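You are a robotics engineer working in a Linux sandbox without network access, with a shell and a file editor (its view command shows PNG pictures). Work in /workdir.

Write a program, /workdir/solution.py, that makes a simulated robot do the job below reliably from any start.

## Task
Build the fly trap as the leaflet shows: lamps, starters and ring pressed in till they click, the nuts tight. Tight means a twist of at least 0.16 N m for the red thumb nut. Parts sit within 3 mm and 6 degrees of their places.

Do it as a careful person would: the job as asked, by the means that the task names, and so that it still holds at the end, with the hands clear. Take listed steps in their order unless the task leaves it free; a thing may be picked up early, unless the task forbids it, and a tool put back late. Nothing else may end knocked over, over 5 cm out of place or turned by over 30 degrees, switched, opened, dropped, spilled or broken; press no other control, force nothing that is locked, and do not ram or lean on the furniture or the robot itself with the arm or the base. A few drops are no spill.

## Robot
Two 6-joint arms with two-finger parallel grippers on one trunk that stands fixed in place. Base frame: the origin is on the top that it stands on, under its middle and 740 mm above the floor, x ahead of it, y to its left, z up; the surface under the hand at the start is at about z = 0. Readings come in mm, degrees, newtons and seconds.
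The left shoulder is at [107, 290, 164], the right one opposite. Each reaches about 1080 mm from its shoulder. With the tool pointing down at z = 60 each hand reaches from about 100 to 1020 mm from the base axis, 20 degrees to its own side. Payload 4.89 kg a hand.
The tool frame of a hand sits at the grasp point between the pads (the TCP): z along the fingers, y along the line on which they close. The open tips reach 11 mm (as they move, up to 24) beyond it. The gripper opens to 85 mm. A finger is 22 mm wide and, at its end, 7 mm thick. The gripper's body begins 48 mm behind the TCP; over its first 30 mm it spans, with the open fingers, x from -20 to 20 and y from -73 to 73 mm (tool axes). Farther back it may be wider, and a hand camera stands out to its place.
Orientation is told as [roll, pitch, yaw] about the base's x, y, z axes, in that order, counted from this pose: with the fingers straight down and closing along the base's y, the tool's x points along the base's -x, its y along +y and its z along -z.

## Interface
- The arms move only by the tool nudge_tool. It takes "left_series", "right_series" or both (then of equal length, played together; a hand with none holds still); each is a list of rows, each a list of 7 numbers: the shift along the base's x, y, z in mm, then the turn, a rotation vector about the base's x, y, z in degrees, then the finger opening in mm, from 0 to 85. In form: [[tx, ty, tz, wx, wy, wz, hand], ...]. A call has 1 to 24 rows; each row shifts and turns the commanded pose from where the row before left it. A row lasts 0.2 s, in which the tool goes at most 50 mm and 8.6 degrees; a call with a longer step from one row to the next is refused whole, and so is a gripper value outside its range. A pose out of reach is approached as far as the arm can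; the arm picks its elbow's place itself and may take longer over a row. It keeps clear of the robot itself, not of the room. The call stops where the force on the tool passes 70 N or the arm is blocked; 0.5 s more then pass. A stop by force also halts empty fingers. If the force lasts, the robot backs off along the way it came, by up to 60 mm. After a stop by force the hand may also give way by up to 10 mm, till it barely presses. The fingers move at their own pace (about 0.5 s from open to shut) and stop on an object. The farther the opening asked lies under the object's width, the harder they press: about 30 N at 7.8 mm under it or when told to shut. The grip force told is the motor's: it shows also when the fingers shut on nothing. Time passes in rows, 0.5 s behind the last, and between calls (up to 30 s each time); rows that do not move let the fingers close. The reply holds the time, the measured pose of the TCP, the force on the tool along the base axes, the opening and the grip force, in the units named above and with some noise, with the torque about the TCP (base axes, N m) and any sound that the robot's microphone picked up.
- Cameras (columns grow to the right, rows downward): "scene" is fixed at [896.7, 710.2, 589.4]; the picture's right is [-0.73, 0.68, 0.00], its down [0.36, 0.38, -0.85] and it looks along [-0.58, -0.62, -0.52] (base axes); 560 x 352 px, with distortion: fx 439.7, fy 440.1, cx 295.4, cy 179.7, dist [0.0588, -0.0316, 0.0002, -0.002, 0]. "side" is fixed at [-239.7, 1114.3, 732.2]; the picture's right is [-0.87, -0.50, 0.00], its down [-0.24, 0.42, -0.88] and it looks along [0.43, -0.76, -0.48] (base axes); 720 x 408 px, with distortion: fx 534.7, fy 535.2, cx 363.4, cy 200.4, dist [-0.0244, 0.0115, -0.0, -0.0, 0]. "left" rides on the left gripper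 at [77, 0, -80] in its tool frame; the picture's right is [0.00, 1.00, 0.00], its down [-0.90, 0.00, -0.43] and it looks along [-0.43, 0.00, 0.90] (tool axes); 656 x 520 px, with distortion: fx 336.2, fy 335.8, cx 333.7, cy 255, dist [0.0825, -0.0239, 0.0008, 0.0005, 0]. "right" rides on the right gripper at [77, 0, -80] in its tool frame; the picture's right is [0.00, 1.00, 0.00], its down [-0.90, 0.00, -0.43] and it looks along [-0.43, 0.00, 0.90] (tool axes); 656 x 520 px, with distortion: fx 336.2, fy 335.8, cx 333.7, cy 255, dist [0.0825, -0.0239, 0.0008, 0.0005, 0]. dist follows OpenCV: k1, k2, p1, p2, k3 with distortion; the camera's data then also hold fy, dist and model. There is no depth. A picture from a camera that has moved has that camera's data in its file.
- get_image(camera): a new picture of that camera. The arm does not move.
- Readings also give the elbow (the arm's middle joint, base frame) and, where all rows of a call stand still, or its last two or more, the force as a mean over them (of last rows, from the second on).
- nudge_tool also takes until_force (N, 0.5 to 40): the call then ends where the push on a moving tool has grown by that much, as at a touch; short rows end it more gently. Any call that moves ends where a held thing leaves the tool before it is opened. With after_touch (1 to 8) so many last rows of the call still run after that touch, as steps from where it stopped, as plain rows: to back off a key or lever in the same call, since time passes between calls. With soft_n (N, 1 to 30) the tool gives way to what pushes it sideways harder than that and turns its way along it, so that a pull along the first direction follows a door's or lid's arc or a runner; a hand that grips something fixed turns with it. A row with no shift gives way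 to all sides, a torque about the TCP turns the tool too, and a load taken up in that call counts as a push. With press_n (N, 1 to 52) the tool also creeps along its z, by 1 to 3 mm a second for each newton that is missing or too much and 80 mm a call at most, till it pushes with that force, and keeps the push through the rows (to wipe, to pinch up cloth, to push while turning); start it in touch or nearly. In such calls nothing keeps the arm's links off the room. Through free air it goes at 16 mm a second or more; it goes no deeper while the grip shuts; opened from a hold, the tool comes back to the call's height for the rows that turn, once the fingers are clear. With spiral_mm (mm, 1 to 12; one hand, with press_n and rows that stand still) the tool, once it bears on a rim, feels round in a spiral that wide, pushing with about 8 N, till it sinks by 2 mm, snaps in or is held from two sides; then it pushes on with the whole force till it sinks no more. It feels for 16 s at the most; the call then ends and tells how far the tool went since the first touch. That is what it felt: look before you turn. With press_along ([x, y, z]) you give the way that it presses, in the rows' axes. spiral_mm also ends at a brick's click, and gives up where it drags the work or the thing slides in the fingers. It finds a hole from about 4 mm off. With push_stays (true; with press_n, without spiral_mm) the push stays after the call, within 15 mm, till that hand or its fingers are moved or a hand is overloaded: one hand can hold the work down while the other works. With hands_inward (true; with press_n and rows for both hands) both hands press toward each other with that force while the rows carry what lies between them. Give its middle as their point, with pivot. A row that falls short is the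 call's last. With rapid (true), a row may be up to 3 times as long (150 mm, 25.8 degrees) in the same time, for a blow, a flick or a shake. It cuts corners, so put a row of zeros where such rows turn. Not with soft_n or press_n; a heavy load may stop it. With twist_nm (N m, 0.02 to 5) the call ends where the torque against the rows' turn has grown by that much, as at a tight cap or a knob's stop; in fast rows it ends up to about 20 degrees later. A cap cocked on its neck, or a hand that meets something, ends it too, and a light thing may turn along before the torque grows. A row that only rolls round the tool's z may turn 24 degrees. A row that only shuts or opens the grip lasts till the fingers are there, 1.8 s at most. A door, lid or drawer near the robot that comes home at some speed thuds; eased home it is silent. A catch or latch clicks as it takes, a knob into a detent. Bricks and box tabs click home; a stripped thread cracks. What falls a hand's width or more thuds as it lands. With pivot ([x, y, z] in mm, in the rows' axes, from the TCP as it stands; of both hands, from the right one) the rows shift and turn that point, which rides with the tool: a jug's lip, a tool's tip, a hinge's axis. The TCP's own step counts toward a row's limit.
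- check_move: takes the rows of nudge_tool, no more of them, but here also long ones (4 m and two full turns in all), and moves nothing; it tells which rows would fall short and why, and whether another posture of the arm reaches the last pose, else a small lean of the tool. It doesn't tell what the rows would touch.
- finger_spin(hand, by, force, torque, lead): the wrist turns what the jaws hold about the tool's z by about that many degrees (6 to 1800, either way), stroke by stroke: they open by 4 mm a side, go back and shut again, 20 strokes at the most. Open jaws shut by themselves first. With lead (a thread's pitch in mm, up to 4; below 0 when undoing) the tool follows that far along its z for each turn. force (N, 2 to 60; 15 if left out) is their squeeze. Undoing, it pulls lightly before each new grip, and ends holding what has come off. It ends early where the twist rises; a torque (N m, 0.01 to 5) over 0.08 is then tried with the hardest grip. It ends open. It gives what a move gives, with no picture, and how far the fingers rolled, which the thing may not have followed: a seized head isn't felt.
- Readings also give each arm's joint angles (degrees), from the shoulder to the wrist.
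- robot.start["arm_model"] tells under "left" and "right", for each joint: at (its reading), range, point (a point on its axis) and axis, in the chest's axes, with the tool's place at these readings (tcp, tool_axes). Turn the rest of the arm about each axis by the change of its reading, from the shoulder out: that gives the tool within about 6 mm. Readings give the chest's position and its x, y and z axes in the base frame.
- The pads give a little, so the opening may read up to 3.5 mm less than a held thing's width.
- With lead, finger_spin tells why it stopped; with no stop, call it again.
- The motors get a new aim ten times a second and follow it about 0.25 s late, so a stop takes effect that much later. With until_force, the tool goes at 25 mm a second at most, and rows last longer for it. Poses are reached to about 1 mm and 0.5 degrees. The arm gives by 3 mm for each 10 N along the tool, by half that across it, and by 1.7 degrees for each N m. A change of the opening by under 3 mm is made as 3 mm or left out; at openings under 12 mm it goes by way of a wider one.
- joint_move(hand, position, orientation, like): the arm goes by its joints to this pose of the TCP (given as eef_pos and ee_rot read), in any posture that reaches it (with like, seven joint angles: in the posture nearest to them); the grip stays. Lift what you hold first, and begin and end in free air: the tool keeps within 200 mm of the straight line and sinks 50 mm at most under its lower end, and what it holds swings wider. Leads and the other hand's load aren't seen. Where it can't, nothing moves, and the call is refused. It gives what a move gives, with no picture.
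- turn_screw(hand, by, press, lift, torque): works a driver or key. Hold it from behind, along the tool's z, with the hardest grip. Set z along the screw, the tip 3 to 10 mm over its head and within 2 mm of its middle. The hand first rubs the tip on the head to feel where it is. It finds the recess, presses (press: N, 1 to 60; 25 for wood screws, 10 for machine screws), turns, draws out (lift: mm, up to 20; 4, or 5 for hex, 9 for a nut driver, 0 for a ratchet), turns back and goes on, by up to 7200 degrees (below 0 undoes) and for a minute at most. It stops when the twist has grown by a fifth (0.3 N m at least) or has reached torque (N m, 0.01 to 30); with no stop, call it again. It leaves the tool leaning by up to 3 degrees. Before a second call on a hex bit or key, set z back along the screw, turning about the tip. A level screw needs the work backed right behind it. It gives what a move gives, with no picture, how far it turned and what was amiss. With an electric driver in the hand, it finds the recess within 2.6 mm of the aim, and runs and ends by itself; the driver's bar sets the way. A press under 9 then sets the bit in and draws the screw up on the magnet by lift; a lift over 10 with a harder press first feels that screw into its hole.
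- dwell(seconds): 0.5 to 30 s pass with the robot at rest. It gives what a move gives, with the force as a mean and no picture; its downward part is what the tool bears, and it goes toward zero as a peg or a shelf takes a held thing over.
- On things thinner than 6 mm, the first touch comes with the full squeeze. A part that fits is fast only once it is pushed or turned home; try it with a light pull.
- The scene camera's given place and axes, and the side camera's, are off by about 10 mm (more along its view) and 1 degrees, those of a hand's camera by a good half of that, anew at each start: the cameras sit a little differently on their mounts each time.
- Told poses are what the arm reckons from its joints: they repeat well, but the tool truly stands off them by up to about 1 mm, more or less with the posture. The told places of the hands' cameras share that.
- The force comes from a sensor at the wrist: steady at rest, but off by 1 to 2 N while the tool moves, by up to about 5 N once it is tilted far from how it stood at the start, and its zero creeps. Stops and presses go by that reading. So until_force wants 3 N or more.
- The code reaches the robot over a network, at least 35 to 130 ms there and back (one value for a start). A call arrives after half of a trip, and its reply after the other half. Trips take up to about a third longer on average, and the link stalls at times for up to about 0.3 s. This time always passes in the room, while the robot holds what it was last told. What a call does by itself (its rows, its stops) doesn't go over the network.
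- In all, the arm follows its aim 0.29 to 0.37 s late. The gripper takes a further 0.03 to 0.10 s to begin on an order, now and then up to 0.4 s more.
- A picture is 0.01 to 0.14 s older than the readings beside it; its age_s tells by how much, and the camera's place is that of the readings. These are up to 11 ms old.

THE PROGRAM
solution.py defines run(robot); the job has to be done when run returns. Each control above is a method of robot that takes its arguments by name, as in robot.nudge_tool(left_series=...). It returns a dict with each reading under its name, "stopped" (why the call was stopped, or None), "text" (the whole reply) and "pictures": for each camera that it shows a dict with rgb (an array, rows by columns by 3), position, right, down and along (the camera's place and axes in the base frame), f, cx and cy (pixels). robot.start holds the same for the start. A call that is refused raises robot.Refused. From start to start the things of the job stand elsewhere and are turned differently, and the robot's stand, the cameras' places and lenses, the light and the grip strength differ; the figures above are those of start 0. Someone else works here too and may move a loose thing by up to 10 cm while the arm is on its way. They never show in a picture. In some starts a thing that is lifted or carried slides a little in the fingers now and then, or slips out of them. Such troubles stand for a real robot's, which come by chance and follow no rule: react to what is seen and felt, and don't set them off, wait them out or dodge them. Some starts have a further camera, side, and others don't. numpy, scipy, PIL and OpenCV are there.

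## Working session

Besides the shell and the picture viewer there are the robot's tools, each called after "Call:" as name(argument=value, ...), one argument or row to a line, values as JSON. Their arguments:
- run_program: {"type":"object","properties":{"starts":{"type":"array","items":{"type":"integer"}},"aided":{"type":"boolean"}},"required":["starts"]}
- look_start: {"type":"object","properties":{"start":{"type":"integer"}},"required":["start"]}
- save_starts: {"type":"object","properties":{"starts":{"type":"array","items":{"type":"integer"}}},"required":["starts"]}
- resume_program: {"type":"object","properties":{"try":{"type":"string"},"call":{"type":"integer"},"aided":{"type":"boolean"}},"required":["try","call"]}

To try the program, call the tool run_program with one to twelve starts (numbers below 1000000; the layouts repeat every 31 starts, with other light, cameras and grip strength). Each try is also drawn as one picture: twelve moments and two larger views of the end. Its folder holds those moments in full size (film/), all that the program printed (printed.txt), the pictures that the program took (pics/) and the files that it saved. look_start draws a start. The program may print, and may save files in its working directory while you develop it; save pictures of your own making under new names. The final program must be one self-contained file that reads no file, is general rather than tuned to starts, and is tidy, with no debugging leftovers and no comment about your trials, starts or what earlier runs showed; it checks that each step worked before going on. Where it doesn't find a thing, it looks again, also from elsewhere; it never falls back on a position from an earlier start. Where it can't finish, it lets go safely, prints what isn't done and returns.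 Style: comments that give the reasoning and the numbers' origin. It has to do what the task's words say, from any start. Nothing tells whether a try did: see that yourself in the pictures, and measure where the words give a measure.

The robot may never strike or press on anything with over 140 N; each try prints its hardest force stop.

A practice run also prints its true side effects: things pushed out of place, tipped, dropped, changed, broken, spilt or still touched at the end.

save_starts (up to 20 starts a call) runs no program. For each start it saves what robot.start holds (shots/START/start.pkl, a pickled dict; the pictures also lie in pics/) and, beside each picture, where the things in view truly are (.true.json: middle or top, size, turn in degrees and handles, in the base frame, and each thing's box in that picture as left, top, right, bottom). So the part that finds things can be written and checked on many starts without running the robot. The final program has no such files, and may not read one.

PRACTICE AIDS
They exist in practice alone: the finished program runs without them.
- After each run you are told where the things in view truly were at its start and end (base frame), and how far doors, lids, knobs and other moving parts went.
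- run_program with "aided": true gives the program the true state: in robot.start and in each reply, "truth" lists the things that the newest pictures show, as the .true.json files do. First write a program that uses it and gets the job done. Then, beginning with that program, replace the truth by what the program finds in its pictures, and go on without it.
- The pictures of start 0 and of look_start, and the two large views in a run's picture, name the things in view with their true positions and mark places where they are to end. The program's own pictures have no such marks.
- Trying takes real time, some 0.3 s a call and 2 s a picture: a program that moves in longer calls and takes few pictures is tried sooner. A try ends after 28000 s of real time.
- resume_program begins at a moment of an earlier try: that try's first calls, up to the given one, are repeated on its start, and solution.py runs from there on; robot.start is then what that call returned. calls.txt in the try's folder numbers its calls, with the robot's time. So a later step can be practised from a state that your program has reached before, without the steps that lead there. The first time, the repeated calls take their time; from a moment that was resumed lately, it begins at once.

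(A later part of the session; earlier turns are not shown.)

```bash
cd /workdir && cat src/c_shapes.py src/d_body.py
```

```text
# ----------------------------------------------------------------------------
# The kit. All sizes were measured on it with the calibrated hand cameras.
# Each part's frame has z up as it stands in the trap, and the origin under its middle.
# The base's x points from the tray's opening to the card, its y along the long side.
# ----------------------------------------------------------------------------
DECK = 45.0
ROD_TOP = 170.0
RODS = [(x, y) for x in (53.0, -53.0) for y in (93.0, -93.0)]
SOCKET_X, LAMP_Y, STARTER_Y, SLOT_X = -8.0, 26.8, 66.0, 27.9
WOOD = (0.6, 0.0, -0.6, 0)


def base_shape():
    marks = [rectangle(8.8, 3.0, DECK, -34.0, (k - 3.5) * 11.73, 2.9) for k in range(8)]    # vents
    marks += [rectangle(7.05, 8.95, DECK, SOCKET_X, y) for y in (LAMP_Y, -LAMP_Y)]
    marks += [circle(11.5, DECK, SOCKET_X, y) for y in (STARTER_Y, -STARTER_Y)]
    marks += [rectangle(10.4, 10.4, DECK, x, y) for x, y in RODS]
    marks += [rectangle(1.5, 65.7, DECK, SLOT_X)]
    pieces = [Mark(mark, DARK, [0]) for mark in marks] + [Hull(block(70, 110, 27, DECK, 2), BRIGHT, [0])]
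    pieces += [Hull(lathe((3, ROD_TOP - 14), (3, ROD_TOP), x=x, y=y), GREY, range(5)) for x, y in RODS]
    rods = [(x - 3, x + 3, y - 3, y + 3, DECK, ROD_TOP) for x, y in RODS]
    return Shape(pieces, Boxes.spanning((-70, 70, -110, 110, 0, DECK), *rods))


def tray_shape():
    box = np.vstack([rectangle(39.2, 43.8, 0.3, radius=4), rectangle(40, 45.1, 17, radius=4)])
    return Shape([Hull(box, ORANGE, [0]), Hull(block(12.8, 6.7, 0.5, 19.7, 1.5, x=-52.8), ORANGE, [1])],
                 Boxes.spanning((-40, 40, -45, 45, 0, 17), (-66, -40, -7, 7, 0, 20)))


def lamp_shape():
    tubes = [Hull(lathe((6, 27.3), (6, 96), (4.2, 100.5), (2.1, 102), y=y), BLUE, [2]) for y in (7.4, -7.4)]
    return Shape([Hull(block(6.7, 8.6, 0, 9.5, 0.7), GREY, [0]), Hull(block(9.2, 18, 9.5, 27.3, 2.5), GREY, [1])]
                 + tubes, Boxes.spanning((-6.5, 6.5, -8.5, 8.5, 0, 9.5), (-9.5, 9.5, -18, 18, 9.5, 27.3),
                                         (-6, 6, -13.4, 13.4, 27.3, 102)))


def starter_shape():
    return Shape([Hull(lathe((9, 0), (10.55, 1.5), (10.55, 34.5), (9, 36)), GREEN, [0])],
                 Boxes.spanning((-10.5, 10.5, -10.5, 10.5, 0, 36)))


def ring_shape():
    angles = np.radians(np.arange(-50, 231, 4))
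    line = np.c_[np.zeros(len(angles)), 13.9 * np.cos(angles), 33 + 13.9 * np.sin(angles)]
    return Shape([Hull(lathe((3.7, 0), (5, 2.5), (5, 13.8)), DARK, [0]),
                  Hull(lathe((8.8, 13.8), (8.8, 18.2)), DARK, [1]), Tube(line, 3.3, DARK, [2])],
                 Boxes.spanning((-5, 5, -5, 5, 0, 13.8), (-8, 8, -8, 8, 13.8, 18.2), (-3.3, 3.3, -16, 16, 19.5, 50)))


def nut_shape():
    bore = (-1.0, 0.0, 0.0, 0)
    return Shape([Hull(lathe((7.5, 0), (11.8, 4), (11.8, 13.9), (10.7, 15)), RED, [0]), Mark(circle(3.3, 15), bore, [0]),
                  Mark(circle(3.3, 0)[::-1], bore, [0])], Boxes.spanning((-11, 11, -11, 11, 0, 15)))


def post_shape():
    side = np.array([[10, -9.5, 0], [10, -2.65, 0], [6, -2.65, 0], [6, 2.65, 0], [10, 2.65, 0], [10, 9.5, 0]])
    section = np.vstack([apply(turn(z=90 * k), side) for k in range(4)])
    ends = [Mark(section + 112 * Z, GREY, [0]), Mark(circle(3.4, 112), DARK, [0]),
            Mark(section[::-1], GREY, [0]), Mark(circle(3.4, 0)[::-1], DARK, [0])]
    return Shape(ends + [Hull(block(9.9, 9.9, 0, 112), GREY, [0])], Boxes.spanning((-10, 10, -10, 10, 0, 112)))


def panel_shape(thickness, width, height, tint):
    return Shape([Hull(block(thickness / 2, width / 2, 0, height), tint, [0])],
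                 Boxes.spanning((-thickness / 2, thickness / 2, -width / 2, width / 2, 0, height)))


def roof_shape():
    pieces = [Hull(block(71.8, 111.8, 0, 4), GREY, [0]), Mark(circle(5.4, 24), DARK, [0, 1])]
    pieces += [Mark(circle(3.5, 4, x, y), DARK, [0]) for x, y in RODS]
    return Shape(pieces, Boxes.spanning((-72, 72, -112, 112, 0, 4), (-22, 22, -60, 60, 4, 24)))


def board_shape(half_x, half_y, height):
    return Shape([Hull(block(half_x, half_y, 0, height, 2), WOOD, [0])],
                 Boxes.spanning((-half_x, half_x, -half_y, half_y, 0, height)))


def easel_shape():
    """The leaflet, 425 x 297 mm, leans back by 30 degrees; its stand fills the room behind.
    Only its lowest 40 mm are looked for, since the rest smears on a map of the table."""
    lean = shift(-11, 0, 5) @ turn(y=30)
    face = Boxes.spanning((-1, 8, -213, 213, -5, 40), (-1, 60, -213, 213, 40, 298)).at(lean)
    return Shape([Hull(apply(lean, block(0.5, 212.5, 0, 40)), BRIGHT, [0, 2])],
                 face + Boxes.spanning((55, 190, -213, 213, 0, 110)))


SHAPES = {
    "base": base_shape(), "tray": tray_shape(), "lamp": lamp_shape(), "starter": starter_shape(),
    "card": panel_shape(3, 130, 105, YELLOW), "post": post_shape(),
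    "wide grille": panel_shape(4, 172, 106, DARK), "narrow grille": panel_shape(4, 92, 106, DARK),
    "roof": roof_shape(), "nut": nut_shape(), "ring": ring_shape(),
    "panel board": board_shape(67.5, 117.6, 22), "post board": board_shape(24.5, 124.4, 17),
    "block": board_shape(19.5, 19.5, 20), "easel": easel_shape(),
}
# The two racks: a board, and where the parts stand in it.
RACKS = {
    "panel rack": [("panel board", shift()), ("card", shift(-18, 0, 6)), ("narrow grille", shift(-54, 61, 6)),
                   ("narrow grille", shift(-54, -61, 6)), ("wide grille", shift(18, 0, 6)),
                   ("wide grille", shift(54, 0, 6))],
    "post rack": [("post board", shift())] + [("post", shift(0, y, 16)) for y in (2, 38, 74, 110)],
}


def rack_shape(kind, tell_tales):
    """A full rack. The board looks the same turned half round; the tell-tale marks on its load don't."""
    board = SHAPES[RACKS[kind][0][0]]
    return Shape(board.pieces + tell_tales, sum((SHAPES[part].boxes.at(pose) for part, pose in RACKS[kind]), Boxes()))


SHAPES["panel rack"] = rack_shape("panel rack", [Hull(block(1.5, 65, 60, 111, x=-18), YELLOW, range(6))])
SHAPES["post rack"] = rack_shape("post rack", [Mark(rectangle(8, 9, 16, y=y), DARK, [0]) for y in (-35, -95)]
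                                 + [Mark(circle(3.4, 128, y=y), DARK, range(5)) for y in (2, 38, 74, 110)])


class Thing:
    """A part or a piece of furniture."""

    def __init__(self, kind, pose, support=None):
        self.kind, self.shape, self.pose = kind, SHAPES[kind], pose
        self.support = support      # the rack that it stands in, or the base once it is built in
        self.rested = pose          # where it last stood or lay
        self.tried = []             # the arms and holds that have been used on it

    def boxes(self):
        return self.shape.boxes.at(self.pose)

    def middle(self):
        corners = self.shape.boxes.corners()
        return apply(self.pose, (corners.min(0) + corners.max(0)) / 2)
# ----------------------------------------------------------------------------
# The robot's body. Link lengths and joint ranges come from robot.start["arm_model"],
# the gripper's outline from pictures of one hand taken by the other.
# ----------------------------------------------------------------------------
DOWN = np.diag([-1.0, 1.0, -1.0, 1.0])                      # the tool at roll, pitch, yaw 0
MOUNT = shift(77, 0, -80) @ turn(y=-25.5) @ turn(z=90)      # a hand camera's nominal pose in the tool frame
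UPPER_ARM, FOREARM, SIDE_STEP, WRIST_LINK, WRIST_TO_TCP = 425.0, 392.0, 134.0, 100.0, 242.0
# A few degrees inside the true ranges. The elbow stops where the wrist comes near the upper arm,
# and the fifth joint stays 25 degrees from its singular ends.
JOINT_LOW = np.array([-165, -90, 10, -60, 25, -170.0])
JOINT_HIGH = np.array([165, 108, 156, 268, 155, 170.0])
# The camera mast between the arms leans back by 13 degrees, and may bear a head.
MAST = (Boxes.spanning((-105, 48, -48, 48, 0, 125), (-200, -40, -70, 70, 760, 900))
        + Boxes.spanning((-22, 22, -22, 22, 0, 760)).at(shift(-5, 0, 110) @ turn(y=-13)))
TABLE_NEAR, TABLE_FAR, TABLE_WIDTH = -50.0, 750.0, 1300.0


def tip_reach(opening):
    """How far the fingertips stand beyond the TCP: they swing on 57.5 mm links, from 11 mm open to 24 mm shut."""
    return math.sqrt(57.5 ** 2 - (opening / 2 - 5.65) ** 2) - 33.1


def finger_boxes(opening):
    tip, inner = tip_reach(opening), opening / 2
    return Boxes.spanning(*[(-11, 11, s * inner, s * (inner + 13.5), tip - 38, tip) for s in (1, -1)])


def hand_boxes(opening):
    """The gripper behind its fingers: linkage, palm, body, and (last) the camera and the box opposite it."""
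    tip, inner = tip_reach(opening), opening / 2
    linkage = [(-19, 19, s * inner, s * (inner + wide), tip - back, tip - front)
               for s in (1, -1) for wide, front, back in ((29, 38, 55), (42, 55, 72))]
    return Boxes.spanning(*linkage, (-20, 20, -73, 73, -100, -48), (-38, 38, -38, 38, -165, -95),
                          (-62, -20, -19, 19, -120, -74), (30, 106, -19, 19, -130, -74))


def pads_shape(opening):
    """The two finger pads as the hand's own camera sees them; their front corners are cut off by 3 mm."""
    tip, inner = tip_reach(opening), opening / 2
    side = [(11, tip - 37.5), (11, tip - 3.5), (10, tip - 1), (7.5, tip)]
    pads = [Hull([(a * x, s * y, z) for x, z in side for a in (1, -1) for y in (inner, inner + 7)], GREY, [k])
            for k, s in enumerate((1, -1))]
    spans = [(-11, 11, s * inner, s * (inner + 7), tip - 38, tip) for s in (1, -1)]
    spans += [(-10, 10, s * (inner + 7), s * (inner + 14), tip - 38, tip - 3) for s in (1, -1)]
    return Shape(pads, Boxes.spanning(*spans) + hand_boxes(opening)[:4])


def balls_along(start, end, radius):
    count = 2 + int(norm(end - start) / (0.7 * radius))
    return np.c_[np.linspace(start, end, count), np.full(count, radius)]


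class Posture:
    """An arm at given joint angles. `sign` is 1 for the left arm and -1 for its mirror image on the right."""

    def __init__(self, sign, joints):
        self.sign, self.joints = sign, np.array(joints, float)
        pan, shoulder, elbow, wrist, bend, roll = self.joints
        swing = turn(z=-sign * pan)
        ahead, inward = swing[:3, 0], -sign * swing[:3, 1]
        pitched = swing @ turn(y=shoulder + elbow - wrist)
        self.tool = pitched @ turn(x=sign * (bend - 90)) @ turn(z=sign * roll) @ DOWN

        def leaning(angle):
            return math.sin(math.radians(angle)) * ahead + math.cos(math.radians(angle)) * Z

        root = np.array([60.0, 420.0 * sign, 164.0])
        knee = root + UPPER_ARM * leaning(shoulder)
        end = knee + FOREARM * leaning(shoulder + elbow)
        link, point = pitched[:3, 0], self.tool[:3, 2]
        centre = end + SIDE_STEP * inward + WRIST_LINK * link
        self.tool[:3, 3] = centre + WRIST_TO_TCP * point
        # Column, shoulder and upper arm; elbow and forearm; the three wrist housings.
        self.links = [(root - 150 * Z, root + 10 * Z, 66), (root + 40 * inward, root + 145 * inward, 62),
                      (root + 138 * inward, knee + 138 * inward, 52),
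                      (knee + 145 * inward, knee + 10 * inward, 60), (knee + 7 * inward, end + 7 * inward, 42),
                      (end - 10 * inward, end + SIDE_STEP * inward, 43),
                      (end + SIDE_STEP * inward - 20 * link, centre, 43), (centre - 20 * point, centre + 90 * point, 43)]

    @staticmethod
    def reaching(sign, tool):
        """The elbow-up posture with the tool at this pose, or None."""
        wrist = tool[:3, 3] - WRIST_TO_TCP * tool[:3, 2] - [60.0, 420.0 * sign, 164.0]
        radius = math.hypot(wrist[0], wrist[1])
        if radius < SIDE_STEP + 25:
            return None
        swing = heading(wrist) + sign * math.degrees(math.asin(SIDE_STEP / radius))
        rest = turn(z=-swing) @ tool @ DOWN
        pitch = math.atan2(rest[0, 2], rest[2, 2])
        bend = -math.degrees(math.asin(np.clip(rest[1, 2], -1, 1)))
        roll = math.degrees(math.atan2(rest[1, 0], rest[1, 1]))
        out = math.sqrt(radius ** 2 - SIDE_STEP ** 2) - WRIST_LINK * math.cos(pitch)
        up = wrist[2] + WRIST_LINK * math.sin(pitch)
        cosine = (out ** 2 + up ** 2 - UPPER_ARM ** 2 - FOREARM ** 2) / (2 * UPPER_ARM * FOREARM)
        if abs(cosine) >= 1:
            return None
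        elbow = math.acos(cosine)
        shoulder = math.atan2(out, up) - math.atan2(FOREARM * math.sin(elbow), UPPER_ARM + FOREARM * cosine)
        joints = np.array([wrap(-sign * swing), *np.degrees([shoulder, elbow, shoulder + elbow - pitch]),
                           90 + sign * bend, sign * roll])
        return Posture(sign, joints) if ((joints > JOINT_LOW) & (joints < JOINT_HIGH)).all() else None

    def balls(self, first=0, last=8):
        return np.vstack([balls_along(*link) for link in self.links[first:last]])

    def boxes(self):
        """The links as boxes, to tell what they hide from a camera."""
        starts, ends, radii = (np.array(column, float) for column in zip(*self.links))
        along = unit(ends - starts)
        across = unit(np.cross(along, [0.48, 0.6, 0.64]))
        return Boxes((starts + ends) / 2, np.c_[radii, radii, norm(ends - starts, axis=1) / 2 + radii],
                     np.stack([across, np.cross(along, across), along], axis=2))


def ball_gap(one, two):
    return (norm(one[:, None, :3] - two[None, :, :3], axis=2) - one[:, None, 3] - two[None, :, 3]).min()
```

```bash
cd /workdir && cat src/e_arms.py src/f_paths.py
```

```text
# ----------------------------------------------------------------------------
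# Moving one arm
# ----------------------------------------------------------------------------
FAST = 46.0             # mm a row, just under the 50 that a row may go
DEGREES_PER_MM = 0.175  # a row of 46 mm may turn by 8 degrees, just under the limit of 8.6
MOST_ROWS = 24
SLIP = 28.0             # mm that a part can slide down the pads and still be held


class Trouble(Exception):
    """A step did not go as meant. Whoever catches it looks again and tries anew."""


class NoWay(Trouble):
    """An arm can't get to where it should be; nothing was touched."""


class Gone(Trouble):
    """A thing is not where it was thought to be: it was moved, or it slipped out of the fingers."""

    def __init__(self, thing, why):
        super().__init__(f"the {thing.kind} {why}")
        self.thing = thing


class Lost(Exception):
    """Trying again won't help."""


def step_between(start, end):
    """Shift and rotation vector from one pose to another, as a row wants them."""
    return np.r_[end[:3, 3] - start[:3, 3], rotation_between(start, end)]


def stepped(pose, step):
    return frame(pose[:3, 3] + step[:3], turn(*step[3:])[:3, :3] @ pose[:3, :3])


def effort(start, end):
    """Length of a move in mm, where a turn counts as the shift that takes as long."""
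    step = step_between(start, end)
    return max(norm(step[:3]), norm(step[3:]) / DEGREES_PER_MM)


def straight(start, end, spacing):
    step = step_between(start, end)
    return [stepped(start, part * step) for part in np.linspace(0, 1, 2 + int(effort(start, end) / spacing))]


def resampled(poses, pace):
    """Poses at most `pace` apart along a path. Long rows start and end gently, or the lagging arm cuts corners."""
    ends = np.r_[0, np.cumsum([effort(a, b) + 1e-6 for a, b in zip(poses, poses[1:])])]
    for count in itertools.count(math.ceil(ends[-1] / pace)):
        rank = np.minimum(np.arange(count), np.arange(count)[::-1])
        shares = np.minimum(1, (rank + 0.7) / 1.7) if pace > 10 else np.ones(count)
        if shares.sum() * pace >= ends[-1]:
            break
    places = np.interp(np.cumsum(shares) / shares.sum() * ends[-1], ends, np.arange(len(poses)))
    before = np.minimum(places.astype(int), len(poses) - 2)
    return [stepped(poses[k], (place - k) * step_between(poses[k], poses[k + 1])) for k, place in zip(before, places)]


class Arm:
    """One arm with its gripper and camera. `tool` is its measured pose, and `aim` the pose that rows start from."""

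    def __init__(self, robot, name, sign):
        self.robot, self.name, self.sign = robot, name, sign
        self.other = None
        self.camera_fix = np.zeros(6)       # how the camera truly sits on its mount
        self.held = self.hold = None        # the thing in the fingers, and how it was taken
        self.grip = None                    # its pose in the tool frame
        self.sounds = ""
        self.read(robot.start)
        self.aim, self.asked = self.tool, self.opening

    def read(self, reply):
        def told(what):
            return np.array(reply[f"{self.name}_{what}"], float)

        self.tool = frame(told("eef_pos"), Rotation.from_euler("xyz", told("ee_rot"), degrees=True).as_matrix()) @ DOWN
        self.opening = float(np.clip(told("opening"), 0, 85))
        self.force = told("mean force" if f"{self.name}_mean force" in reply else "ft_force")
        self.torque = told("wrist_torque")
        self.posture = Posture(self.sign, np.delete(told("joint angles"), 2))    # the third reading is a dummy
        if self.held:
            self.held.pose = self.tool @ self.grip

    def call(self, control, **arguments):
        try:
            reply = getattr(self.robot, control)(**arguments)
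        except self.robot.Refused as refusal:
            raise Trouble(f"{control} was refused: {refusal}") from refusal
        self.read(reply)
        self.other.read(reply)
        self.sounds += reply["text"]
        return reply

    def nudge(self, steps, **options):
        """Plays these steps; returns why the call was stopped, or None."""
        rows = [[float(value) for value in (*step, self.asked)] for step in steps]
        stopped = self.call("nudge_tool", **{f"{self.name}_series": rows}, **options)["stopped"]
        for step in steps:
            self.aim = stepped(self.aim, step)
        # The joints stick, and scatter the tool by half a millimetre about its aim. Making up for all of that
        # in the next move would double the scatter, so only a part of it is believed.
        lost = stopped or effort(self.aim, self.tool) > 5
        self.aim = stepped(self.aim, (1.0 if lost else 0.3) * step_between(self.aim, self.tool))
        if self.held and (self.opening < 0.3 * self.hold.width or "left the tool" in (stopped or "")):
            thing, self.held = self.held, None
            raise Gone(thing, "slipped out of the fingers")
        return stopped

    def follow(self, legs, pace=FAST, **options):
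        """Runs along paths of poses, with a short rest between them; returns why it was stopped, or None."""
        steps = []
        for leg in legs:
            poses = [leg[0]] + resampled(leg, pace)
            steps += [np.zeros(6)] * bool(steps) + [step_between(a, b) for a, b in zip(poses, poses[1:])]
        for part in np.array_split(steps, math.ceil(len(steps) / MOST_ROWS)):
            stopped = self.nudge(part, **options)
            if stopped:
                return stopped
        return None

    def glide(self, goal, pace=20.0):
        """Goes straight through free air."""
        stopped = self.follow([[self.aim, goal]], pace)
        if stopped or effort(self.tool, goal) > 10:
            raise Trouble(f"the {self.name} arm did not arrive ({stopped or 'out of reach'})")

    def objection(self, poses):
        """Why the robot would fall short on its way through these poses, or "" if it wouldn't."""
        if not self.held and abs(self.opening - self.asked) > 5:    # it reckons with the fingers as they stand
            self.open_to(self.asked)
        poses = [self.aim] + poses
        rows = [[float(value) for value in (*step_between(a, b), self.asked)] for a, b in zip(poses, poses[1:])]
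        try:
            text = self.robot.check_move(**{f"{self.name}_series": rows})["text"]
        except self.robot.Refused as refusal:
            return str(refusal)
        return text if "fall short" in text else ""

    def feel(self, goal, force, pace):
        """Goes straight until the push has grown by `force`; tells whether it did."""
        return bool(self.follow([[self.aim, goal]], pace, until_force=force))

    def open_to(self, opening):
        self.asked = float(np.clip(opening, 0, 85))
        self.nudge([np.zeros(6)])

    def body(self, opening=None):
        """The hand and what it holds, in the tool frame."""
        opening = self.opening if opening is None else opening
        boxes = finger_boxes(opening) + hand_boxes(opening)
        return boxes + self.held.shape.boxes.at(self.grip) if self.held else boxes

    def travelling_body(self):
        """Empty fingers go to the opening asked within a move's first rows. A load may slide down unnoticed."""
        if self.held:
            return self.body() + self.held.shape.boxes.at(shift(z=SLIP - 8) @ self.grip)
        return self.body(self.asked)

    def look(self):
        self.nudge(np.zeros((2, 6)))    # after a move the arm creeps on for most of a second
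        picture = self.robot.get_image(camera=self.name)["pictures"][self.name]
        # The camera's told axes are steadier than the tool's angles, which come rounded to 0.1 degree.
        axes = Rotation.from_matrix(np.column_stack([picture[key] for key in ("right", "down", "along")]))
        tool = frame(self.tool[:3, 3], axes.as_matrix() @ MOUNT[:3, :3].T)
        shot = Shot(picture, tool @ MOUNT @ displaced(self.camera_fix), tool, self.opening)
        shot.arm = self
        # What the robot itself hides; the camera's own box is the hand's last.
        shot.robot = (self.posture.boxes()[:5] + self.other.posture.boxes()
                      + (finger_boxes(self.opening) + hand_boxes(self.opening)[:-1]).at(tool)
                      + (finger_boxes(self.other.opening) + hand_boxes(self.other.opening)).at(self.other.tool))
        return shot

    def tool_for_eye(self, eye):
        return eye @ inv(MOUNT @ displaced(self.camera_fix))
# ----------------------------------------------------------------------------
# Finding a way. The robot keeps clear of itself but not of the room, so every path is checked here first.
# ----------------------------------------------------------------------------
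TRAVEL_GAP = 14.0   # mm kept in fast moves, which lag and cut corners by several mm
LINK_GAP = 8.0      # mm more for the arms' links, whose outlines are only roughly known
SELF_GAP = 12.0     # mm more between the robot's own parts, as check_move wants it
JOINT_WEIGHTS = np.array([1, 1, 0.8, 0.5, 0.5, 0.4])    # about as the lengths that the joints move


class Space:
    """What an arm must keep clear of: these boxes, and the other arm in a given posture."""

    def __init__(self, boxes, other_posture, other_body=None):
        self.fixed = boxes
        # Without a body, the other arm is taken to give way, and only its column counts.
        self.balls = other_posture.balls(0, 1)
        if other_body is not None:
            self.balls = np.vstack([self.balls, other_posture.balls(1) + [0, 0, 0, SELF_GAP]])
        self.hand = Boxes() if other_body is None else other_body.at(other_posture.tool)

    def gap(self, posture, body, enough=40.0):
        """The least gap of an arm whose hand and load are `body`, looked for up to `enough`."""
        if posture is None:
            return -math.inf
        hand, links = body.at(posture.tool), posture.balls(1)
        rough = min(self.fixed.gap_to_balls(links), self.hand.gap_to_balls(links) - SELF_GAP,
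                    ball_gap(links, self.balls), hand.gap_to_balls(self.balls),
                    hand.gap_to_balls(posture.balls(0, 6)), ball_gap(posture.balls(5), posture.balls(0, 3)))
        return min(rough - LINK_GAP, hand.gap(self.fixed + self.hand, enough))

    def least_gap(self, sign, poses, body, enough=40.0, give_up=0.0):
        """The least gap along a path of tool poses; a jump in the joints counts as no way at all."""
        least, last = enough, None
        for pose in poses:
            posture = Posture.reaching(sign, pose)
            if posture is None or (last is not None and abs(posture.joints - last.joints).max() > 30):
                return -math.inf
            least, last = min(least, self.gap(posture, body, enough)), posture
            if least < give_up:
                break
        return least


def swing(start, end):
    """Joint angles on the straight line between two sets of them, so close that no link moves over 35 mm."""
    return np.linspace(start, end, 2 + int((abs(end - start) * JOINT_WEIGHTS).max() / 2.5))


def swung(sign, start, end):
    return [Posture(sign, joints).tool for joints in swing(start, end)]


def raised(posture, height):
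    """The posture with the tool lifted straight up to this height, or as near to it as the arm reaches."""
    for lift in np.arange(height - posture.tool[2, 3], 10, -40):
        higher = Posture.reaching(posture.sign, shift(z=lift) @ posture.tool)
        if higher:
            return higher
    return posture


def explore(is_free, starts, ends):
    """Joint angles that lead from one of the starts to one of the ends, or None. Two trees grow toward angles
    picked at random and toward each other (RRT-Connect); then the corners that can be cut are dropped."""
    def grow(tree, toward, most):
        chain = min(tree, key=lambda chain: norm((chain[-1] - toward) * JOINT_WEIGHTS))
        steps = list(itertools.takewhile(is_free, swing(chain[-1], toward)[1:most]))
        tree += [chain + steps[-1:]] * bool(steps)
        return chain + steps[-1:]

    trees, chance = ([[joints] for joints in starts], [[joints] for joints in ends]), np.random.default_rng(0)
    for attempt in range(160):
        middle = starts[-1] + chance.random() * (ends[-1] - starts[-1])
        aim = middle + chance.normal(0, 0.6 + attempt / 160, 6) * [35, 25, 25, 25, 15, 40]
        one = grow(trees[attempt % 2], np.clip(aim, JOINT_LOW + 1, JOINT_HIGH - 1), 14)
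        two = grow(trees[1 - attempt % 2], one[-1], 100)
        if np.allclose(one[-1], two[-1]):
            rest = (one + two[-2::-1])[::-1 if attempt % 2 else 1]
            corners = [rest.pop(0)]
            while rest:
                far = next(k for k in range(len(rest) - 1, -1, -1) if not k or all(map(is_free, swing(corners[-1], rest[k]))))
                corners, rest = corners + [rest[far]], rest[far + 1:]
            return corners
    return None


def find_way(space, start, end, body):
    """Legs of tool poses from one posture to another, or None. It tries the direct way, then ways over the
    top of everything, then detours."""
    def leg(a, b, poses):
        # Near its ends a way may be as tight as those ends are.
        need = min(TRAVEL_GAP, tightest if a is start or b is end else TRAVEL_GAP)
        return poses if space.least_gap(start.sign, poses, body, need + 1, need) >= need else None

    def upright_leg(a, b):
        return [] if a is b else leg(a, b, straight(a.tool, b.tool, 20))

    def across(a, b):
        return leg(a, b, straight(a.tool, b.tool, 25)) or leg(a, b, swung(a.sign, a.joints, b.joints))

    def is_free(joints):
        posture = Posture.reaching(start.sign, Posture(start.sign, joints).tool)
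        return posture and abs(posture.joints - joints).max() < 1 and space.gap(posture, body, 15) >= TRAVEL_GAP

    gaps = space.gap(start, body), space.gap(end, body)
    if gaps[0] < -6 or gaps[1] <= 0:
        return None
    tightest = max(1.0, min(gaps) - 1.5)
    if tightest >= TRAVEL_GAP - 1.5 or effort(start.tool, end.tool) < 60:
        direct = across(start, end)
        if direct:
            return [direct]
    ups, downs = [start], [end]
    for height in (100, 170, 240, 310, 390, 480):
        up, down = raised(start, height), raised(end, height)
        rise, sink = upright_leg(start, up), upright_leg(down, end)
        ups += [up] * bool(rise)
        downs += [down] * bool(sink)
        middle = height > 200 and rise is not None and sink is not None and across(up, down)
        if middle:
            return [poses for poses in (rise, middle, sink) if poses]
    corners = explore(is_free, [up.joints for up in ups], [down.joints for down in downs])
    if not corners:
        return None
    middle = [swung(start.sign, a, b) for a, b in zip(corners, corners[1:])]
    legs = [straight(start.tool, middle[0][0], 20), *middle, straight(middle[-1][-1], end.tool, 20)]
    return [poses for poses in legs if effort(poses[0], poses[-1]) > 1]


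def parking_places(arm):
    """Postures with the hand high and hanging down, those that point outward and ahead first.
    The last shape is slim enough to stand beside the wall."""
    roll = np.clip(arm.posture.joints[5], -100, 100)
    return [Posture(arm.sign, [pan, shoulder, elbow, shoulder + elbow, 90, roll])
            for pan in (-10, 15, -35, -60, 45, -80, 75, -100, -125, -150, 105, 135)
            for shoulder, elbow in ((-20, 95), (-35, 115), (5, 70), (-20, 52))]


class Workshop:
    """Both arms and all that is known to stand on the table."""

    def __init__(self, robot):
        self.left, self.right = Arm(robot, "left", 1), Arm(robot, "right", -1)
        self.left.other, self.right.other = self.right, self.left
        self.arms = [self.left, self.right]
        self.things, self.base = [], None
        # Until they are seen, the wall is taken to be as near as the right arm's foot allows,
        # and all room up to the height of the trap and of the leaflet counts as taken.
        self.wall = -505.0
        tiles = Boxes.spanning(*[(x, 800, y, y + 200, 0, z) for x, z in ((245, 130), (290, 180), (560, 270))
                                 for y in range(-800, 800, 200)])
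        shoulders = np.vstack([arm.posture.balls(0, 2) for arm in self.arms])    # where these are, nothing stands
        self.unseen = tiles[[k for k in range(len(tiles)) if tiles[[k]].gap_to_balls(shoulders) > 20]]
        self.objection = ""     # the robot's, to the last move that was checked
        self.setbacks = 0       # in the present step

    def table(self):
        return TABLE_NEAR, TABLE_FAR, self.wall, self.wall + TABLE_WIDTH

    def standing(self, but=()):
        return [thing for thing in self.things if thing not in (self.left.held, self.right.held, *but)]

    def load_of(self, support):
        return [thing for thing in self.standing() if thing.support is support]

    def moved(self, support, change):
        """Notes that a thing has moved, with all that stands on it."""
        for thing in [support] + self.load_of(support):
            thing.pose = thing.rested = change @ thing.pose

    def boxes(self, but=(), top=0.0):
        room = Boxes.spanning((-900, 1200, -900, 900, -60, top), (-900, 1500, -1200, self.wall, 0, 1500))
        return sum((thing.boxes() for thing in self.standing(but)), room + MAST + self.unseen)

    def blinds(self, but=()):
        return sum((thing.boxes() for thing in self.things if thing not in but), Boxes())

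    def space(self, arm, but=(), other_gives_way=False, top=0.0):
        return Space(self.boxes(but, top), arm.other.posture, None if other_gives_way else arm.other.body())

    def way(self, arm, goal, other_posture):
        """Legs to a posture while the other arm stands like that, or None."""
        return find_way(Space(self.boxes(), other_posture, arm.other.body()), arm.posture, goal, arm.travelling_body())

    def go(self, arm, goal, then=()):
        """Travels with the other arm where it is; tells whether there was a way. The robot has the last word
        on its own body, also for the tool poses that come next."""
        legs = [[arm.aim, goal.tool]] if effort(arm.tool, goal.tool) < 3 else self.way(arm, goal, arm.other.posture)
        if not legs:
            return False
        poses = [pose for leg in legs for pose in leg[1:]]
        self.objection = arm.objection(poses[::-math.ceil(len(poses) / (MOST_ROWS - len(then)))][::-1] + list(then))
        if self.objection:
            return False
        legs[0][0] = arm.aim
        stopped = arm.follow(legs)
        if stopped or effort(arm.tool, goal.tool) > 15:
            raise Trouble(f"the {arm.name} arm did not arrive ({stopped or 'out of reach'})")
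        return True

    def parkings(self, arm, postures, body):
        """Where the other arm can wait while this one takes these postures; the tight places come last."""
        other, boxes, tight = arm.other, self.boxes(), []
        spaces = [Space(boxes, posture, body) for posture in postures]
        for place in parking_places(other):
            gaps = list(itertools.takewhile(lambda gap: gap > 5, (space.gap(place, other.body()) for space in spaces)))
            if len(gaps) == len(spaces) and min(gaps) > 18:
                yield place
            elif len(gaps) == len(spaces):
                tight.append(place)
        yield from tight

    def travel(self, arm, tool, then=()):
        """Brings the tool to a pose. The other arm gives way if need be, also for the poses that come next."""
        postures = [Posture.reaching(arm.sign, pose) for pose in (tool, *then)]
        if not all(postures):
            raise NoWay(f"out of the {arm.name} arm's reach")
        apart, body = Space(Boxes(), arm.other.posture, arm.other.body()), arm.travelling_body()
        self.objection = ""
        if all(apart.gap(posture, body) > 4 for posture in postures) and self.go(arm, postures[0], then):
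            return
        for parked in (False, True):    # the arm may itself bar the other's way out
            if "robot's body" in self.objection or (parked and not self.park(arm)):
                break
            for place in itertools.islice(self.parkings(arm, postures, body), 6):
                if self.way(arm, postures[0], place) and self.go(arm.other, place):
                    if self.go(arm, postures[0], then):
                        return
                    if "robot's body" in self.objection:
                        break
        raise NoWay(f"no way for the {arm.name} arm")

    def park(self, arm):
        free = (place for place in parking_places(arm) if self.space(arm).gap(place, arm.body()) > 18)
        return any(self.go(arm, place) for place in itertools.islice(free, 8))
```

```bash
cd /workdir && cat src/g_finding.py src/h_survey.py
```

```text
# ----------------------------------------------------------------------------
# Finding things: colour on a map of the table gives a guess, the edges give the pose
# ----------------------------------------------------------------------------
# Hue range (degrees) and saturation range of each material, once the table has been balanced to grey.
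COLOURS = {"red": (-12, 10, 0.35, 1), "orange": (13, 26, 0.55, 1), "wood": (26, 38, 0.3, 0.8),
           "green": (120, 165, 0.25, 1), "blue": (218, 250, 0.14, 1), "cream": (5, 55, 0.06, 0.2)}
STANDING = np.eye(4)


def lying(tilt, at, height):
    """A part on its side, tipped by `tilt`, with the point `at` mm up its axis this high over the origin."""
    return shift(z=height) @ turn(y=tilt) @ shift(z=-at)


# Colour, the pieces of the shape that have it, and the ways in which the thing rests on the table.
LOOKS = {
    "base": ("cream", [17], [STANDING]), "roof": ("cream", [0], [STANDING]), "easel": ("cream", [0], [STANDING]),
    **{kind: ("wood", [0], [STANDING]) for kind in ("panel rack", "post rack", "panel board", "post board", "block")},
    "tray": ("orange", [0, 1], [STANDING]), "nut": ("red", [0], [STANDING, lying(90, 7.5, 11.6)]),
    "lamp": ("blue", [2, 3], [lying(93, 64, 7.6)]), "starter": ("green", [0], [lying(90, 18, 10.5), STANDING]),
    "ring": ("dark", [0, 1, 2], [lying(101.5, 33, 5.8)]),
}


def covered(shot, boxes):
    """Mask of the picture's pixels that these boxes cover."""
    mask = np.zeros((shot.height, shot.width), np.uint8)
    lattice = np.array(list(itertools.product(np.linspace(-1, 1, 4), repeat=3)))
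    seen = boxes.at(inv(shot.eye))
    for middle, half, axes in zip(seen.middles, seen.halves, seen.axes):
        points = (lattice * half) @ axes.T + middle
        points = points[points[:, 2] > 8]
        if len(points) > 2:
            cv2.fillConvexPoly(mask, cv2.convexHull(np.rint(shot.pixels(points)).astype(np.int32)), 1)
    return mask > 0


def colour_votes(shot, colour):
    """For each pixel: 1 where it has this colour, -1 on the bare table, 0 on anything else."""
    hue, saturation, value = cv2.split(cv2.cvtColor(cv2.GaussianBlur(shot.rgb, (0, 0), 0.7), cv2.COLOR_RGB2HSV))
    if colour == "dark":
        has = (value < 0.55) & (saturation < 0.3)
    else:
        first, last, least, most = COLOURS[colour]
        has = ((hue - first) % 360 < last - first) & (saturation > least) & (saturation <= most)
        has &= value > (0.85 if colour == "cream" else 0.2)
    return np.where(has, 1, np.where((saturation < 0.1) & (value > 0.6), -1, 0)).astype(np.float32)


def vote_map(shots, colour, blinds, xs, ys, level):
    """The shots' votes on a grid at this height. Steep views weigh most, as tall things smear in flat ones."""
    grid = np.stack([*np.meshgrid(xs, ys, indexing="ij"), np.full((len(xs), len(ys)), level)], -1)
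    votes, weights = np.zeros((2, len(xs), len(ys)), np.float32)
    for shot in shots:
        seen = apply(inv(shot.eye), grid)
        pixels = shot.pixels(seen).astype(np.float32)
        free = (~covered(shot, shot.robot + blinds)).astype(np.float32)
        layers = cv2.remap(np.dstack([colour_votes(shot, colour) * free, free]), pixels, None, cv2.INTER_LINEAR)
        weight = (seen[..., 2] > 20) * ((shot.eye[2, 3] - level) / norm(seen, axis=-1)) ** 6
        votes += layers[..., 0] * weight
        weights += layers[..., 1] * weight
    return votes / np.maximum(weights, 1e-4)


def stencil(pieces, pose, cell, radius):
    """The pieces seen from above: their inside sums to 1, and a rim around them to -0.5."""
    size = math.ceil(radius / cell) + 4
    inside = np.zeros((2 * size + 1, 2 * size + 1), np.uint8)
    for piece in pieces:
        points = piece.line if isinstance(piece, Tube) else piece.points
        spots = np.rint((apply(pose, points)[:, 1::-1] / cell + size) * 16).astype(np.int32)
        if isinstance(piece, Tube):
            cv2.polylines(inside, [spots], True, 1, max(1, round(1.6 * piece.radius / cell)), shift=4)
        else:
            cv2.fillConvexPoly(inside, cv2.convexHull(spots), 1, shift=4)
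    rim = cv2.dilate(inside, np.ones((7, 7), np.uint8)) - inside
    return (inside / inside.sum() - 0.5 * rim / rim.sum()).astype(np.float32)


def guesses(kind, shots, blinds, area):
    """Poses at which the colour's outline fits the kind, best first, with the grid's cell and angle step."""
    colour, which, rests = LOOKS[kind]
    pieces = [SHAPES[kind].pieces[k] for k in which]
    found = []
    for rest in rests:
        points = apply(rest, np.vstack([p.line if isinstance(p, Tube) else p.points for p in pieces]))
        radius = norm(points[:, :2], axis=1).max() + 4
        cell = float(np.clip(radius / 24, 1.5, 5))
        step = 360 / (4 * math.ceil(min(radius / cell, 30) / 2.5))
        xs, ys = np.arange(area[0], area[1], cell), np.arange(area[2], area[3], cell)
        votes = vote_map(shots, colour, blinds, xs, ys, 0.25 * points[:, 2].min() + 0.75 * points[:, 2].max())
        angles = np.arange(0, 360, step)
        stencils = [stencil(pieces, turn(z=angle) @ rest, cell, radius) for angle in angles]
        size = len(stencils[0]) // 2
        # Only the patches that have some of the colour are worth matching.
        patches = cv2.dilate((cv2.blur(np.maximum(votes, 0), (4, 4)) > 0.4).astype(np.uint8), np.ones((size, size)))
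        padded = np.pad(votes, size)
        for j0, i0, wide, high, _ in cv2.connectedComponentsWithStats(patches)[2][1:]:
            patch = padded[i0:i0 + high + 2 * size, j0:j0 + wide + 2 * size]
            scores = np.array([cv2.matchTemplate(patch, s, cv2.TM_CCORR) for s in stencils])
            peaks = scores == maximum_filter(scores, (int(70 / step) | 1, size | 1, size | 1), mode="wrap")
            found += [(scores[k, i, j], shift(xs[i0 + i], ys[j0 + j]) @ turn(z=angles[k]) @ rest, cell, step)
                      for k, i, j in np.argwhere(peaks & (scores > 0.55))]
    return sorted(found, key=lambda guess: -guess[0])


def moved_about(pivot, values):
    return frame(pivot) @ displaced(values) @ frame(-pivot)


def fit_resting(thing, shots, blinds, reach=0.0, angle=0.0, sigma=None):
    """Fits a thing that lies or stands where it is thought to, within `reach` mm and `angle` degrees, as the first
    shot sees it. The others may differ by 1 mm, as the two arms do. It moves the thing there and returns the fit."""
    def job(k, shot):
        def place(values):
            slack = values[3 + 3 * k:6 + 3 * k] if k else np.zeros(3)
            return seen @ moved_about(middle + slack, values) @ frame(slack) @ pose

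        seen = inv(shot.eye)
        return shot, thing.shape, place, (shot.robot + blinds).at(seen)

    pose, middle = thing.pose, thing.middle()
    sweep = {k: (span, span / steps) for k, span, steps in ((0, reach, 8), (1, reach, 8), (5, angle, 5)) if span}
    sigma = sigma or (10 + reach, 10 + reach, 0.4, 0.15, 0.15, 10 + angle)
    fit = Fit([job(k, shot) for k, shot in enumerate(shots)], [*sigma] + [0.8] * (3 * len(shots) - 3), sweep)
    thing.pose = moved_about(middle, fit.values) @ pose
    return fit


def best_views(thing, shots, blinds, count):
    """The shots that show most of the thing, and largest."""
    def worth(shot):
        points = thing.boxes().grown(-2).corners()
        points = points[points[:, 2] >= np.median(points[:, 2])]
        free = shot.inside(shot.project(points), 3) & ~(shot.robot + blinds).hide(shot.eye[:3, 3], points).any(0)
        return free.mean() ** 2 / norm(shot.eye[:3, 3] - thing.middle())

    worths = [worth(shot) for shot in shots]
    return [shots[k] for k in np.argsort(worths)[::-1][:count] if worths[k] > 0.3 * max(worths)]


def find(kind, count, shots, known, area, sigma=None, least_share=0.55):
    """Up to `count` things of this kind in the area that aren't among the known ones. A thing that has been moved
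    between the shots shows in the last one only, so that is also tried alone, where it has to fit well."""
    blinds = sum((thing.boxes() for thing in known), Boxes())
    tried = []
    for score, pose, cell, step in guesses(kind, shots, blinds, area)[:6 + 8 * count]:
        thing = Thing(kind, pose)
        views = best_views(thing, shots, blinds, 4 if kind in RACKS else 2)
        if views:
            fit = fit_resting(thing, views, blinds, 3 * cell, step, sigma)
            if fit.count >= 15 and fit.share > least_share:
                tried.append((fit.share + 0.3 * score, thing))
    found = []
    for _, thing in sorted(tried, key=lambda entry: -entry[0]):
        if len(found) < count and thing.boxes().gap(sum((other.boxes() for other in found), blinds)) > -4:
            found.append(thing)
    if len(found) < count and len(shots) > 1:
        found += find(kind, count - len(found), shots[-1:], known + found, area, sigma, 0.8)
    return found
# ----------------------------------------------------------------------------
# The survey of the table, and the cameras' calibration on the base
# ----------------------------------------------------------------------------
# Large things come first: once they are known, they can't be mistaken for the small ones.
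KIT = {"roof": 1, "easel": 1, "panel rack": 1, "post rack": 1, "tray": 1, "lamp": 2, "starter": 2, "nut": 4,
       "block": 1, "ring": 1}
UNCALIBRATED = (20, 20, 15, 1.5, 1.5, 15)    # a mount is off by up to 15 mm and 1 degree


def eye_on(target, azimuth, tilt, distance):
    """A camera pose that looks at the target, toward this heading and `tilt` degrees off straight down."""
    return frame(target) @ turn(z=azimuth) @ turn(y=-tilt) @ DOWN @ turn(z=90) @ shift(z=-distance)


def view(shop, arm, eye):
    """A shot from this camera pose, or None where the arm can't get there."""
    tool = arm.tool_for_eye(eye)
    if shop.space(arm, other_gives_way=True).gap(Posture.reaching(arm.sign, tool), arm.body(85)) < TRAVEL_GAP:
        return None
    if not arm.held:
        arm.asked = 85.0    # open fingers leave the middle of the picture free
    try:
        shop.travel(arm, tool)
    except NoWay:
        return None
    return arm.look()


def measure_table(shop, shot):
    """The table's left edge stands out against the dark floor; the wall runs along its right edge."""
    ys = np.arange(380, 950, 2.0)
    floor = vote_map([shot], "dark", Boxes(), np.arange(60, 460, 8.0), ys, 0).mean(0)
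    edge = np.cumsum(floor).argmin()
    if floor[edge:edge + 30].mean() > 0.3:
        shop.wall = min(shop.wall, ys[edge] - TABLE_WIDTH + 12)
        return True
    return False


def calibrate(shop, arm):
    """Finds how the camera sits on its mount. Seen from all round, the base's many edges only stay in one place
    if the mount is right; the hand's own finger pads tie the camera to the tool."""
    base, deck = shop.base, apply(shop.base.pose, (0, 0, DECK))
    shots, sightings = [], []
    for aside, azimuth, tilt, distance in (((0, 0), 0, 0, 290), ((40, 0), 0, 38, 290), ((0, 0), -75, 20, 290),
                                           ((0, 90), -20, 10, 330), ((0, -90), 20, 20, 330), ((0, 0), 90, 22, 290)):
        target = deck + [aside[0], arm.sign * aside[1], 0]
        shot = view(shop, arm, eye_on(target, arm.sign * azimuth, tilt, distance))
        if shot is None:
            continue
        seen = inv(shot.eye) @ base.pose
        pivot = apply(seen, (0, 0, DECK))
        fit = Fit([(shot, base.shape, lambda v: moved_about(pivot, v) @ seen, shot.robot.at(inv(shot.eye)))],
                  (20, 20, 20, 2, 2, 2), {0: (24, 1.2), 1: (24, 1.2), 2: (20, 4)})
        if fit.share > 0.75:
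            shots.append(shot)
            sightings.append(moved_about(pivot, fit.values) @ seen)
    if len(shots) < 4:
        raise Trouble(f"the {arm.name} camera did not see the base often enough to be calibrated")

    def placed(values):
        return moved_about(deck, (*values[6:9], 0, 0, values[9])) @ level

    def seen_in(shot):
        return lambda values: inv(shot.tool @ MOUNT @ displaced(values[:6])) @ placed(values)

    def misfit(values):
        corners = rectangle(60, 100, DECK)
        return np.ravel([apply(seen_in(s)(values), corners) - apply(seen, corners) for s, seen in zip(shots, sightings)])

    level = shift(*base.pose[:2, 3]) @ turn(z=heading(base.pose[:3, 0]))
    jobs = [(shot, base.shape, seen_in(shot), shot.robot.at(inv(shot.eye))) for shot in shots]
    jobs += [(shot, pads_shape(shot.opening), lambda v: inv(MOUNT @ displaced(v[:6])), Boxes()) for shot in shots[:2]]
    fit = Fit(jobs, (15, 15, 15, 2, 2, 2, 30, 30, 1.0, 5), start=least_squares(misfit, np.zeros(10)).x)
    if min(fit.shares[:len(shots)]) < 0.7:
        raise Trouble(f"the {arm.name} camera's views of the base disagree")
    arm.camera_fix, base.pose = fit.values[:6], placed(fit.values)
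    return shots


def lookouts(shop):
    """Camera poses that between them show the whole table, the most telling first.
    The later ones peer in between the arms' feet, and behind the racks and the base."""
    middle = shop.wall + TABLE_WIDTH / 2
    for arm, x, y, azimuth, tilt in (
            (shop.left, 480, middle + 290, 0, 0), (shop.right, 330, middle - 300, 0, 0),
            (shop.left, 200, 250, -60, 0), (shop.right, 200, -250, 60, 0), (shop.left, 620, middle + 100, 0, 20),
            (shop.right, 130, 250, 90, 25), (shop.left, 130, -250, -90, 25), (shop.left, 480, middle + 500, 0, 0),
            (shop.left, 380, middle - 450, -70, 25), (shop.right, 420, middle - 420, -30, 15),
            (shop.left, 330, middle + 200, -90, 0), (shop.right, 330, middle, 90, 0)):
        yield arm, eye_on((x, y, 0), azimuth, tilt, 500)


def first_look(shop):
    """Measures the table, finds the base and calibrates both cameras; returns all the shots taken."""
    for arm in shop.arms:
        arm.glide(shift(z=max(5.0, 380 - arm.tool[2, 3])) @ arm.tool, FAST)
    shots = []
    for y in (420, 560, 300):
        shots.append(view(shop, shop.left, eye_on((300, y, 0), 0, 0, 540)))
        if shots[-1] and measure_table(shop, shots[-1]):
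            break
    middle = shop.wall + TABLE_WIDTH / 2
    for x, y in ((340, 40), (340, 220), (480, 40), (340, -150)):
        shots.append(view(shop, shop.left, eye_on((x, middle + y, 0), 0, 0, 520)))
        found = shots[-1] and find("base", 1, shots[-1:], [], shop.table(), UNCALIBRATED)
        if found:
            shop.base = found[0]
            break
    else:
        raise Trouble("the base is nowhere to be seen")
    shop.things.append(shop.base)
    shots = [shot for shot in shots if shot] + calibrate(shop, shop.left) + calibrate(shop, shop.right)
    for shot in shots:
        shot.eye = shot.tool @ MOUNT @ displaced(shot.arm.camera_fix)
    return shots


def survey(shop):
    """Finds everything on the table, taking further views for as long as something is missing."""
    shop.things = []
    shots = first_look(shop)
    missing = dict(KIT)
    for count, (arm, eye) in enumerate(lookouts(shop)):
        shot = view(shop, arm, eye)
        shots += [shot] * bool(shot)
        if count == 0 or not shot:
            continue
        for kind in KIT:
            if missing[kind]:
                found = find(kind, missing[kind], shots, shop.things, shop.table())
                missing[kind] -= len(found)
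                for thing in found:
                    (first, _), *load = RACKS.get(kind, [(kind, STANDING)])
                    board = Thing(first, thing.pose)
                    shop.things += [board] + [Thing(part, thing.pose @ pose, board) for part, pose in load]
        if not any(missing.values()):
            break
    if any(missing[kind] for kind in ("easel", *RACKS)):
        raise Trouble("the racks and the leaflet were not all found, so the arms can't be moved safely")
    shop.unseen = Boxes()


def close_look(shop, points, azimuths, tilts, distances, but=(), arms=None):
    """A shot that shows these points, from the first free one of the viewpoints, or None."""
    points = np.array(points, float)
    target, blinds = points.mean(0), shop.blinds(but).grown(-0.5)
    arms = arms or sorted((arm for arm in shop.arms if not arm.held), key=lambda arm: -arm.sign * target[1])
    ranks = itertools.product(*(enumerate(choices) for choices in (azimuths, tilts, distances)))
    for (_, azimuth), (_, tilt), (_, distance) in sorted(ranks, key=lambda trio: sum(rank for rank, _ in trio)):
        eye = eye_on(target, azimuth, tilt, distance)
        if blinds.hide(eye[:3, 3], points).any(0).mean() < 0.2:
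            for arm in arms:
                shot = view(shop, arm, eye)
                if shot and shot.robot.hide(shot.eye[:3, 3], points).any(0).mean() < 0.2:
                    return shot
    return None
```

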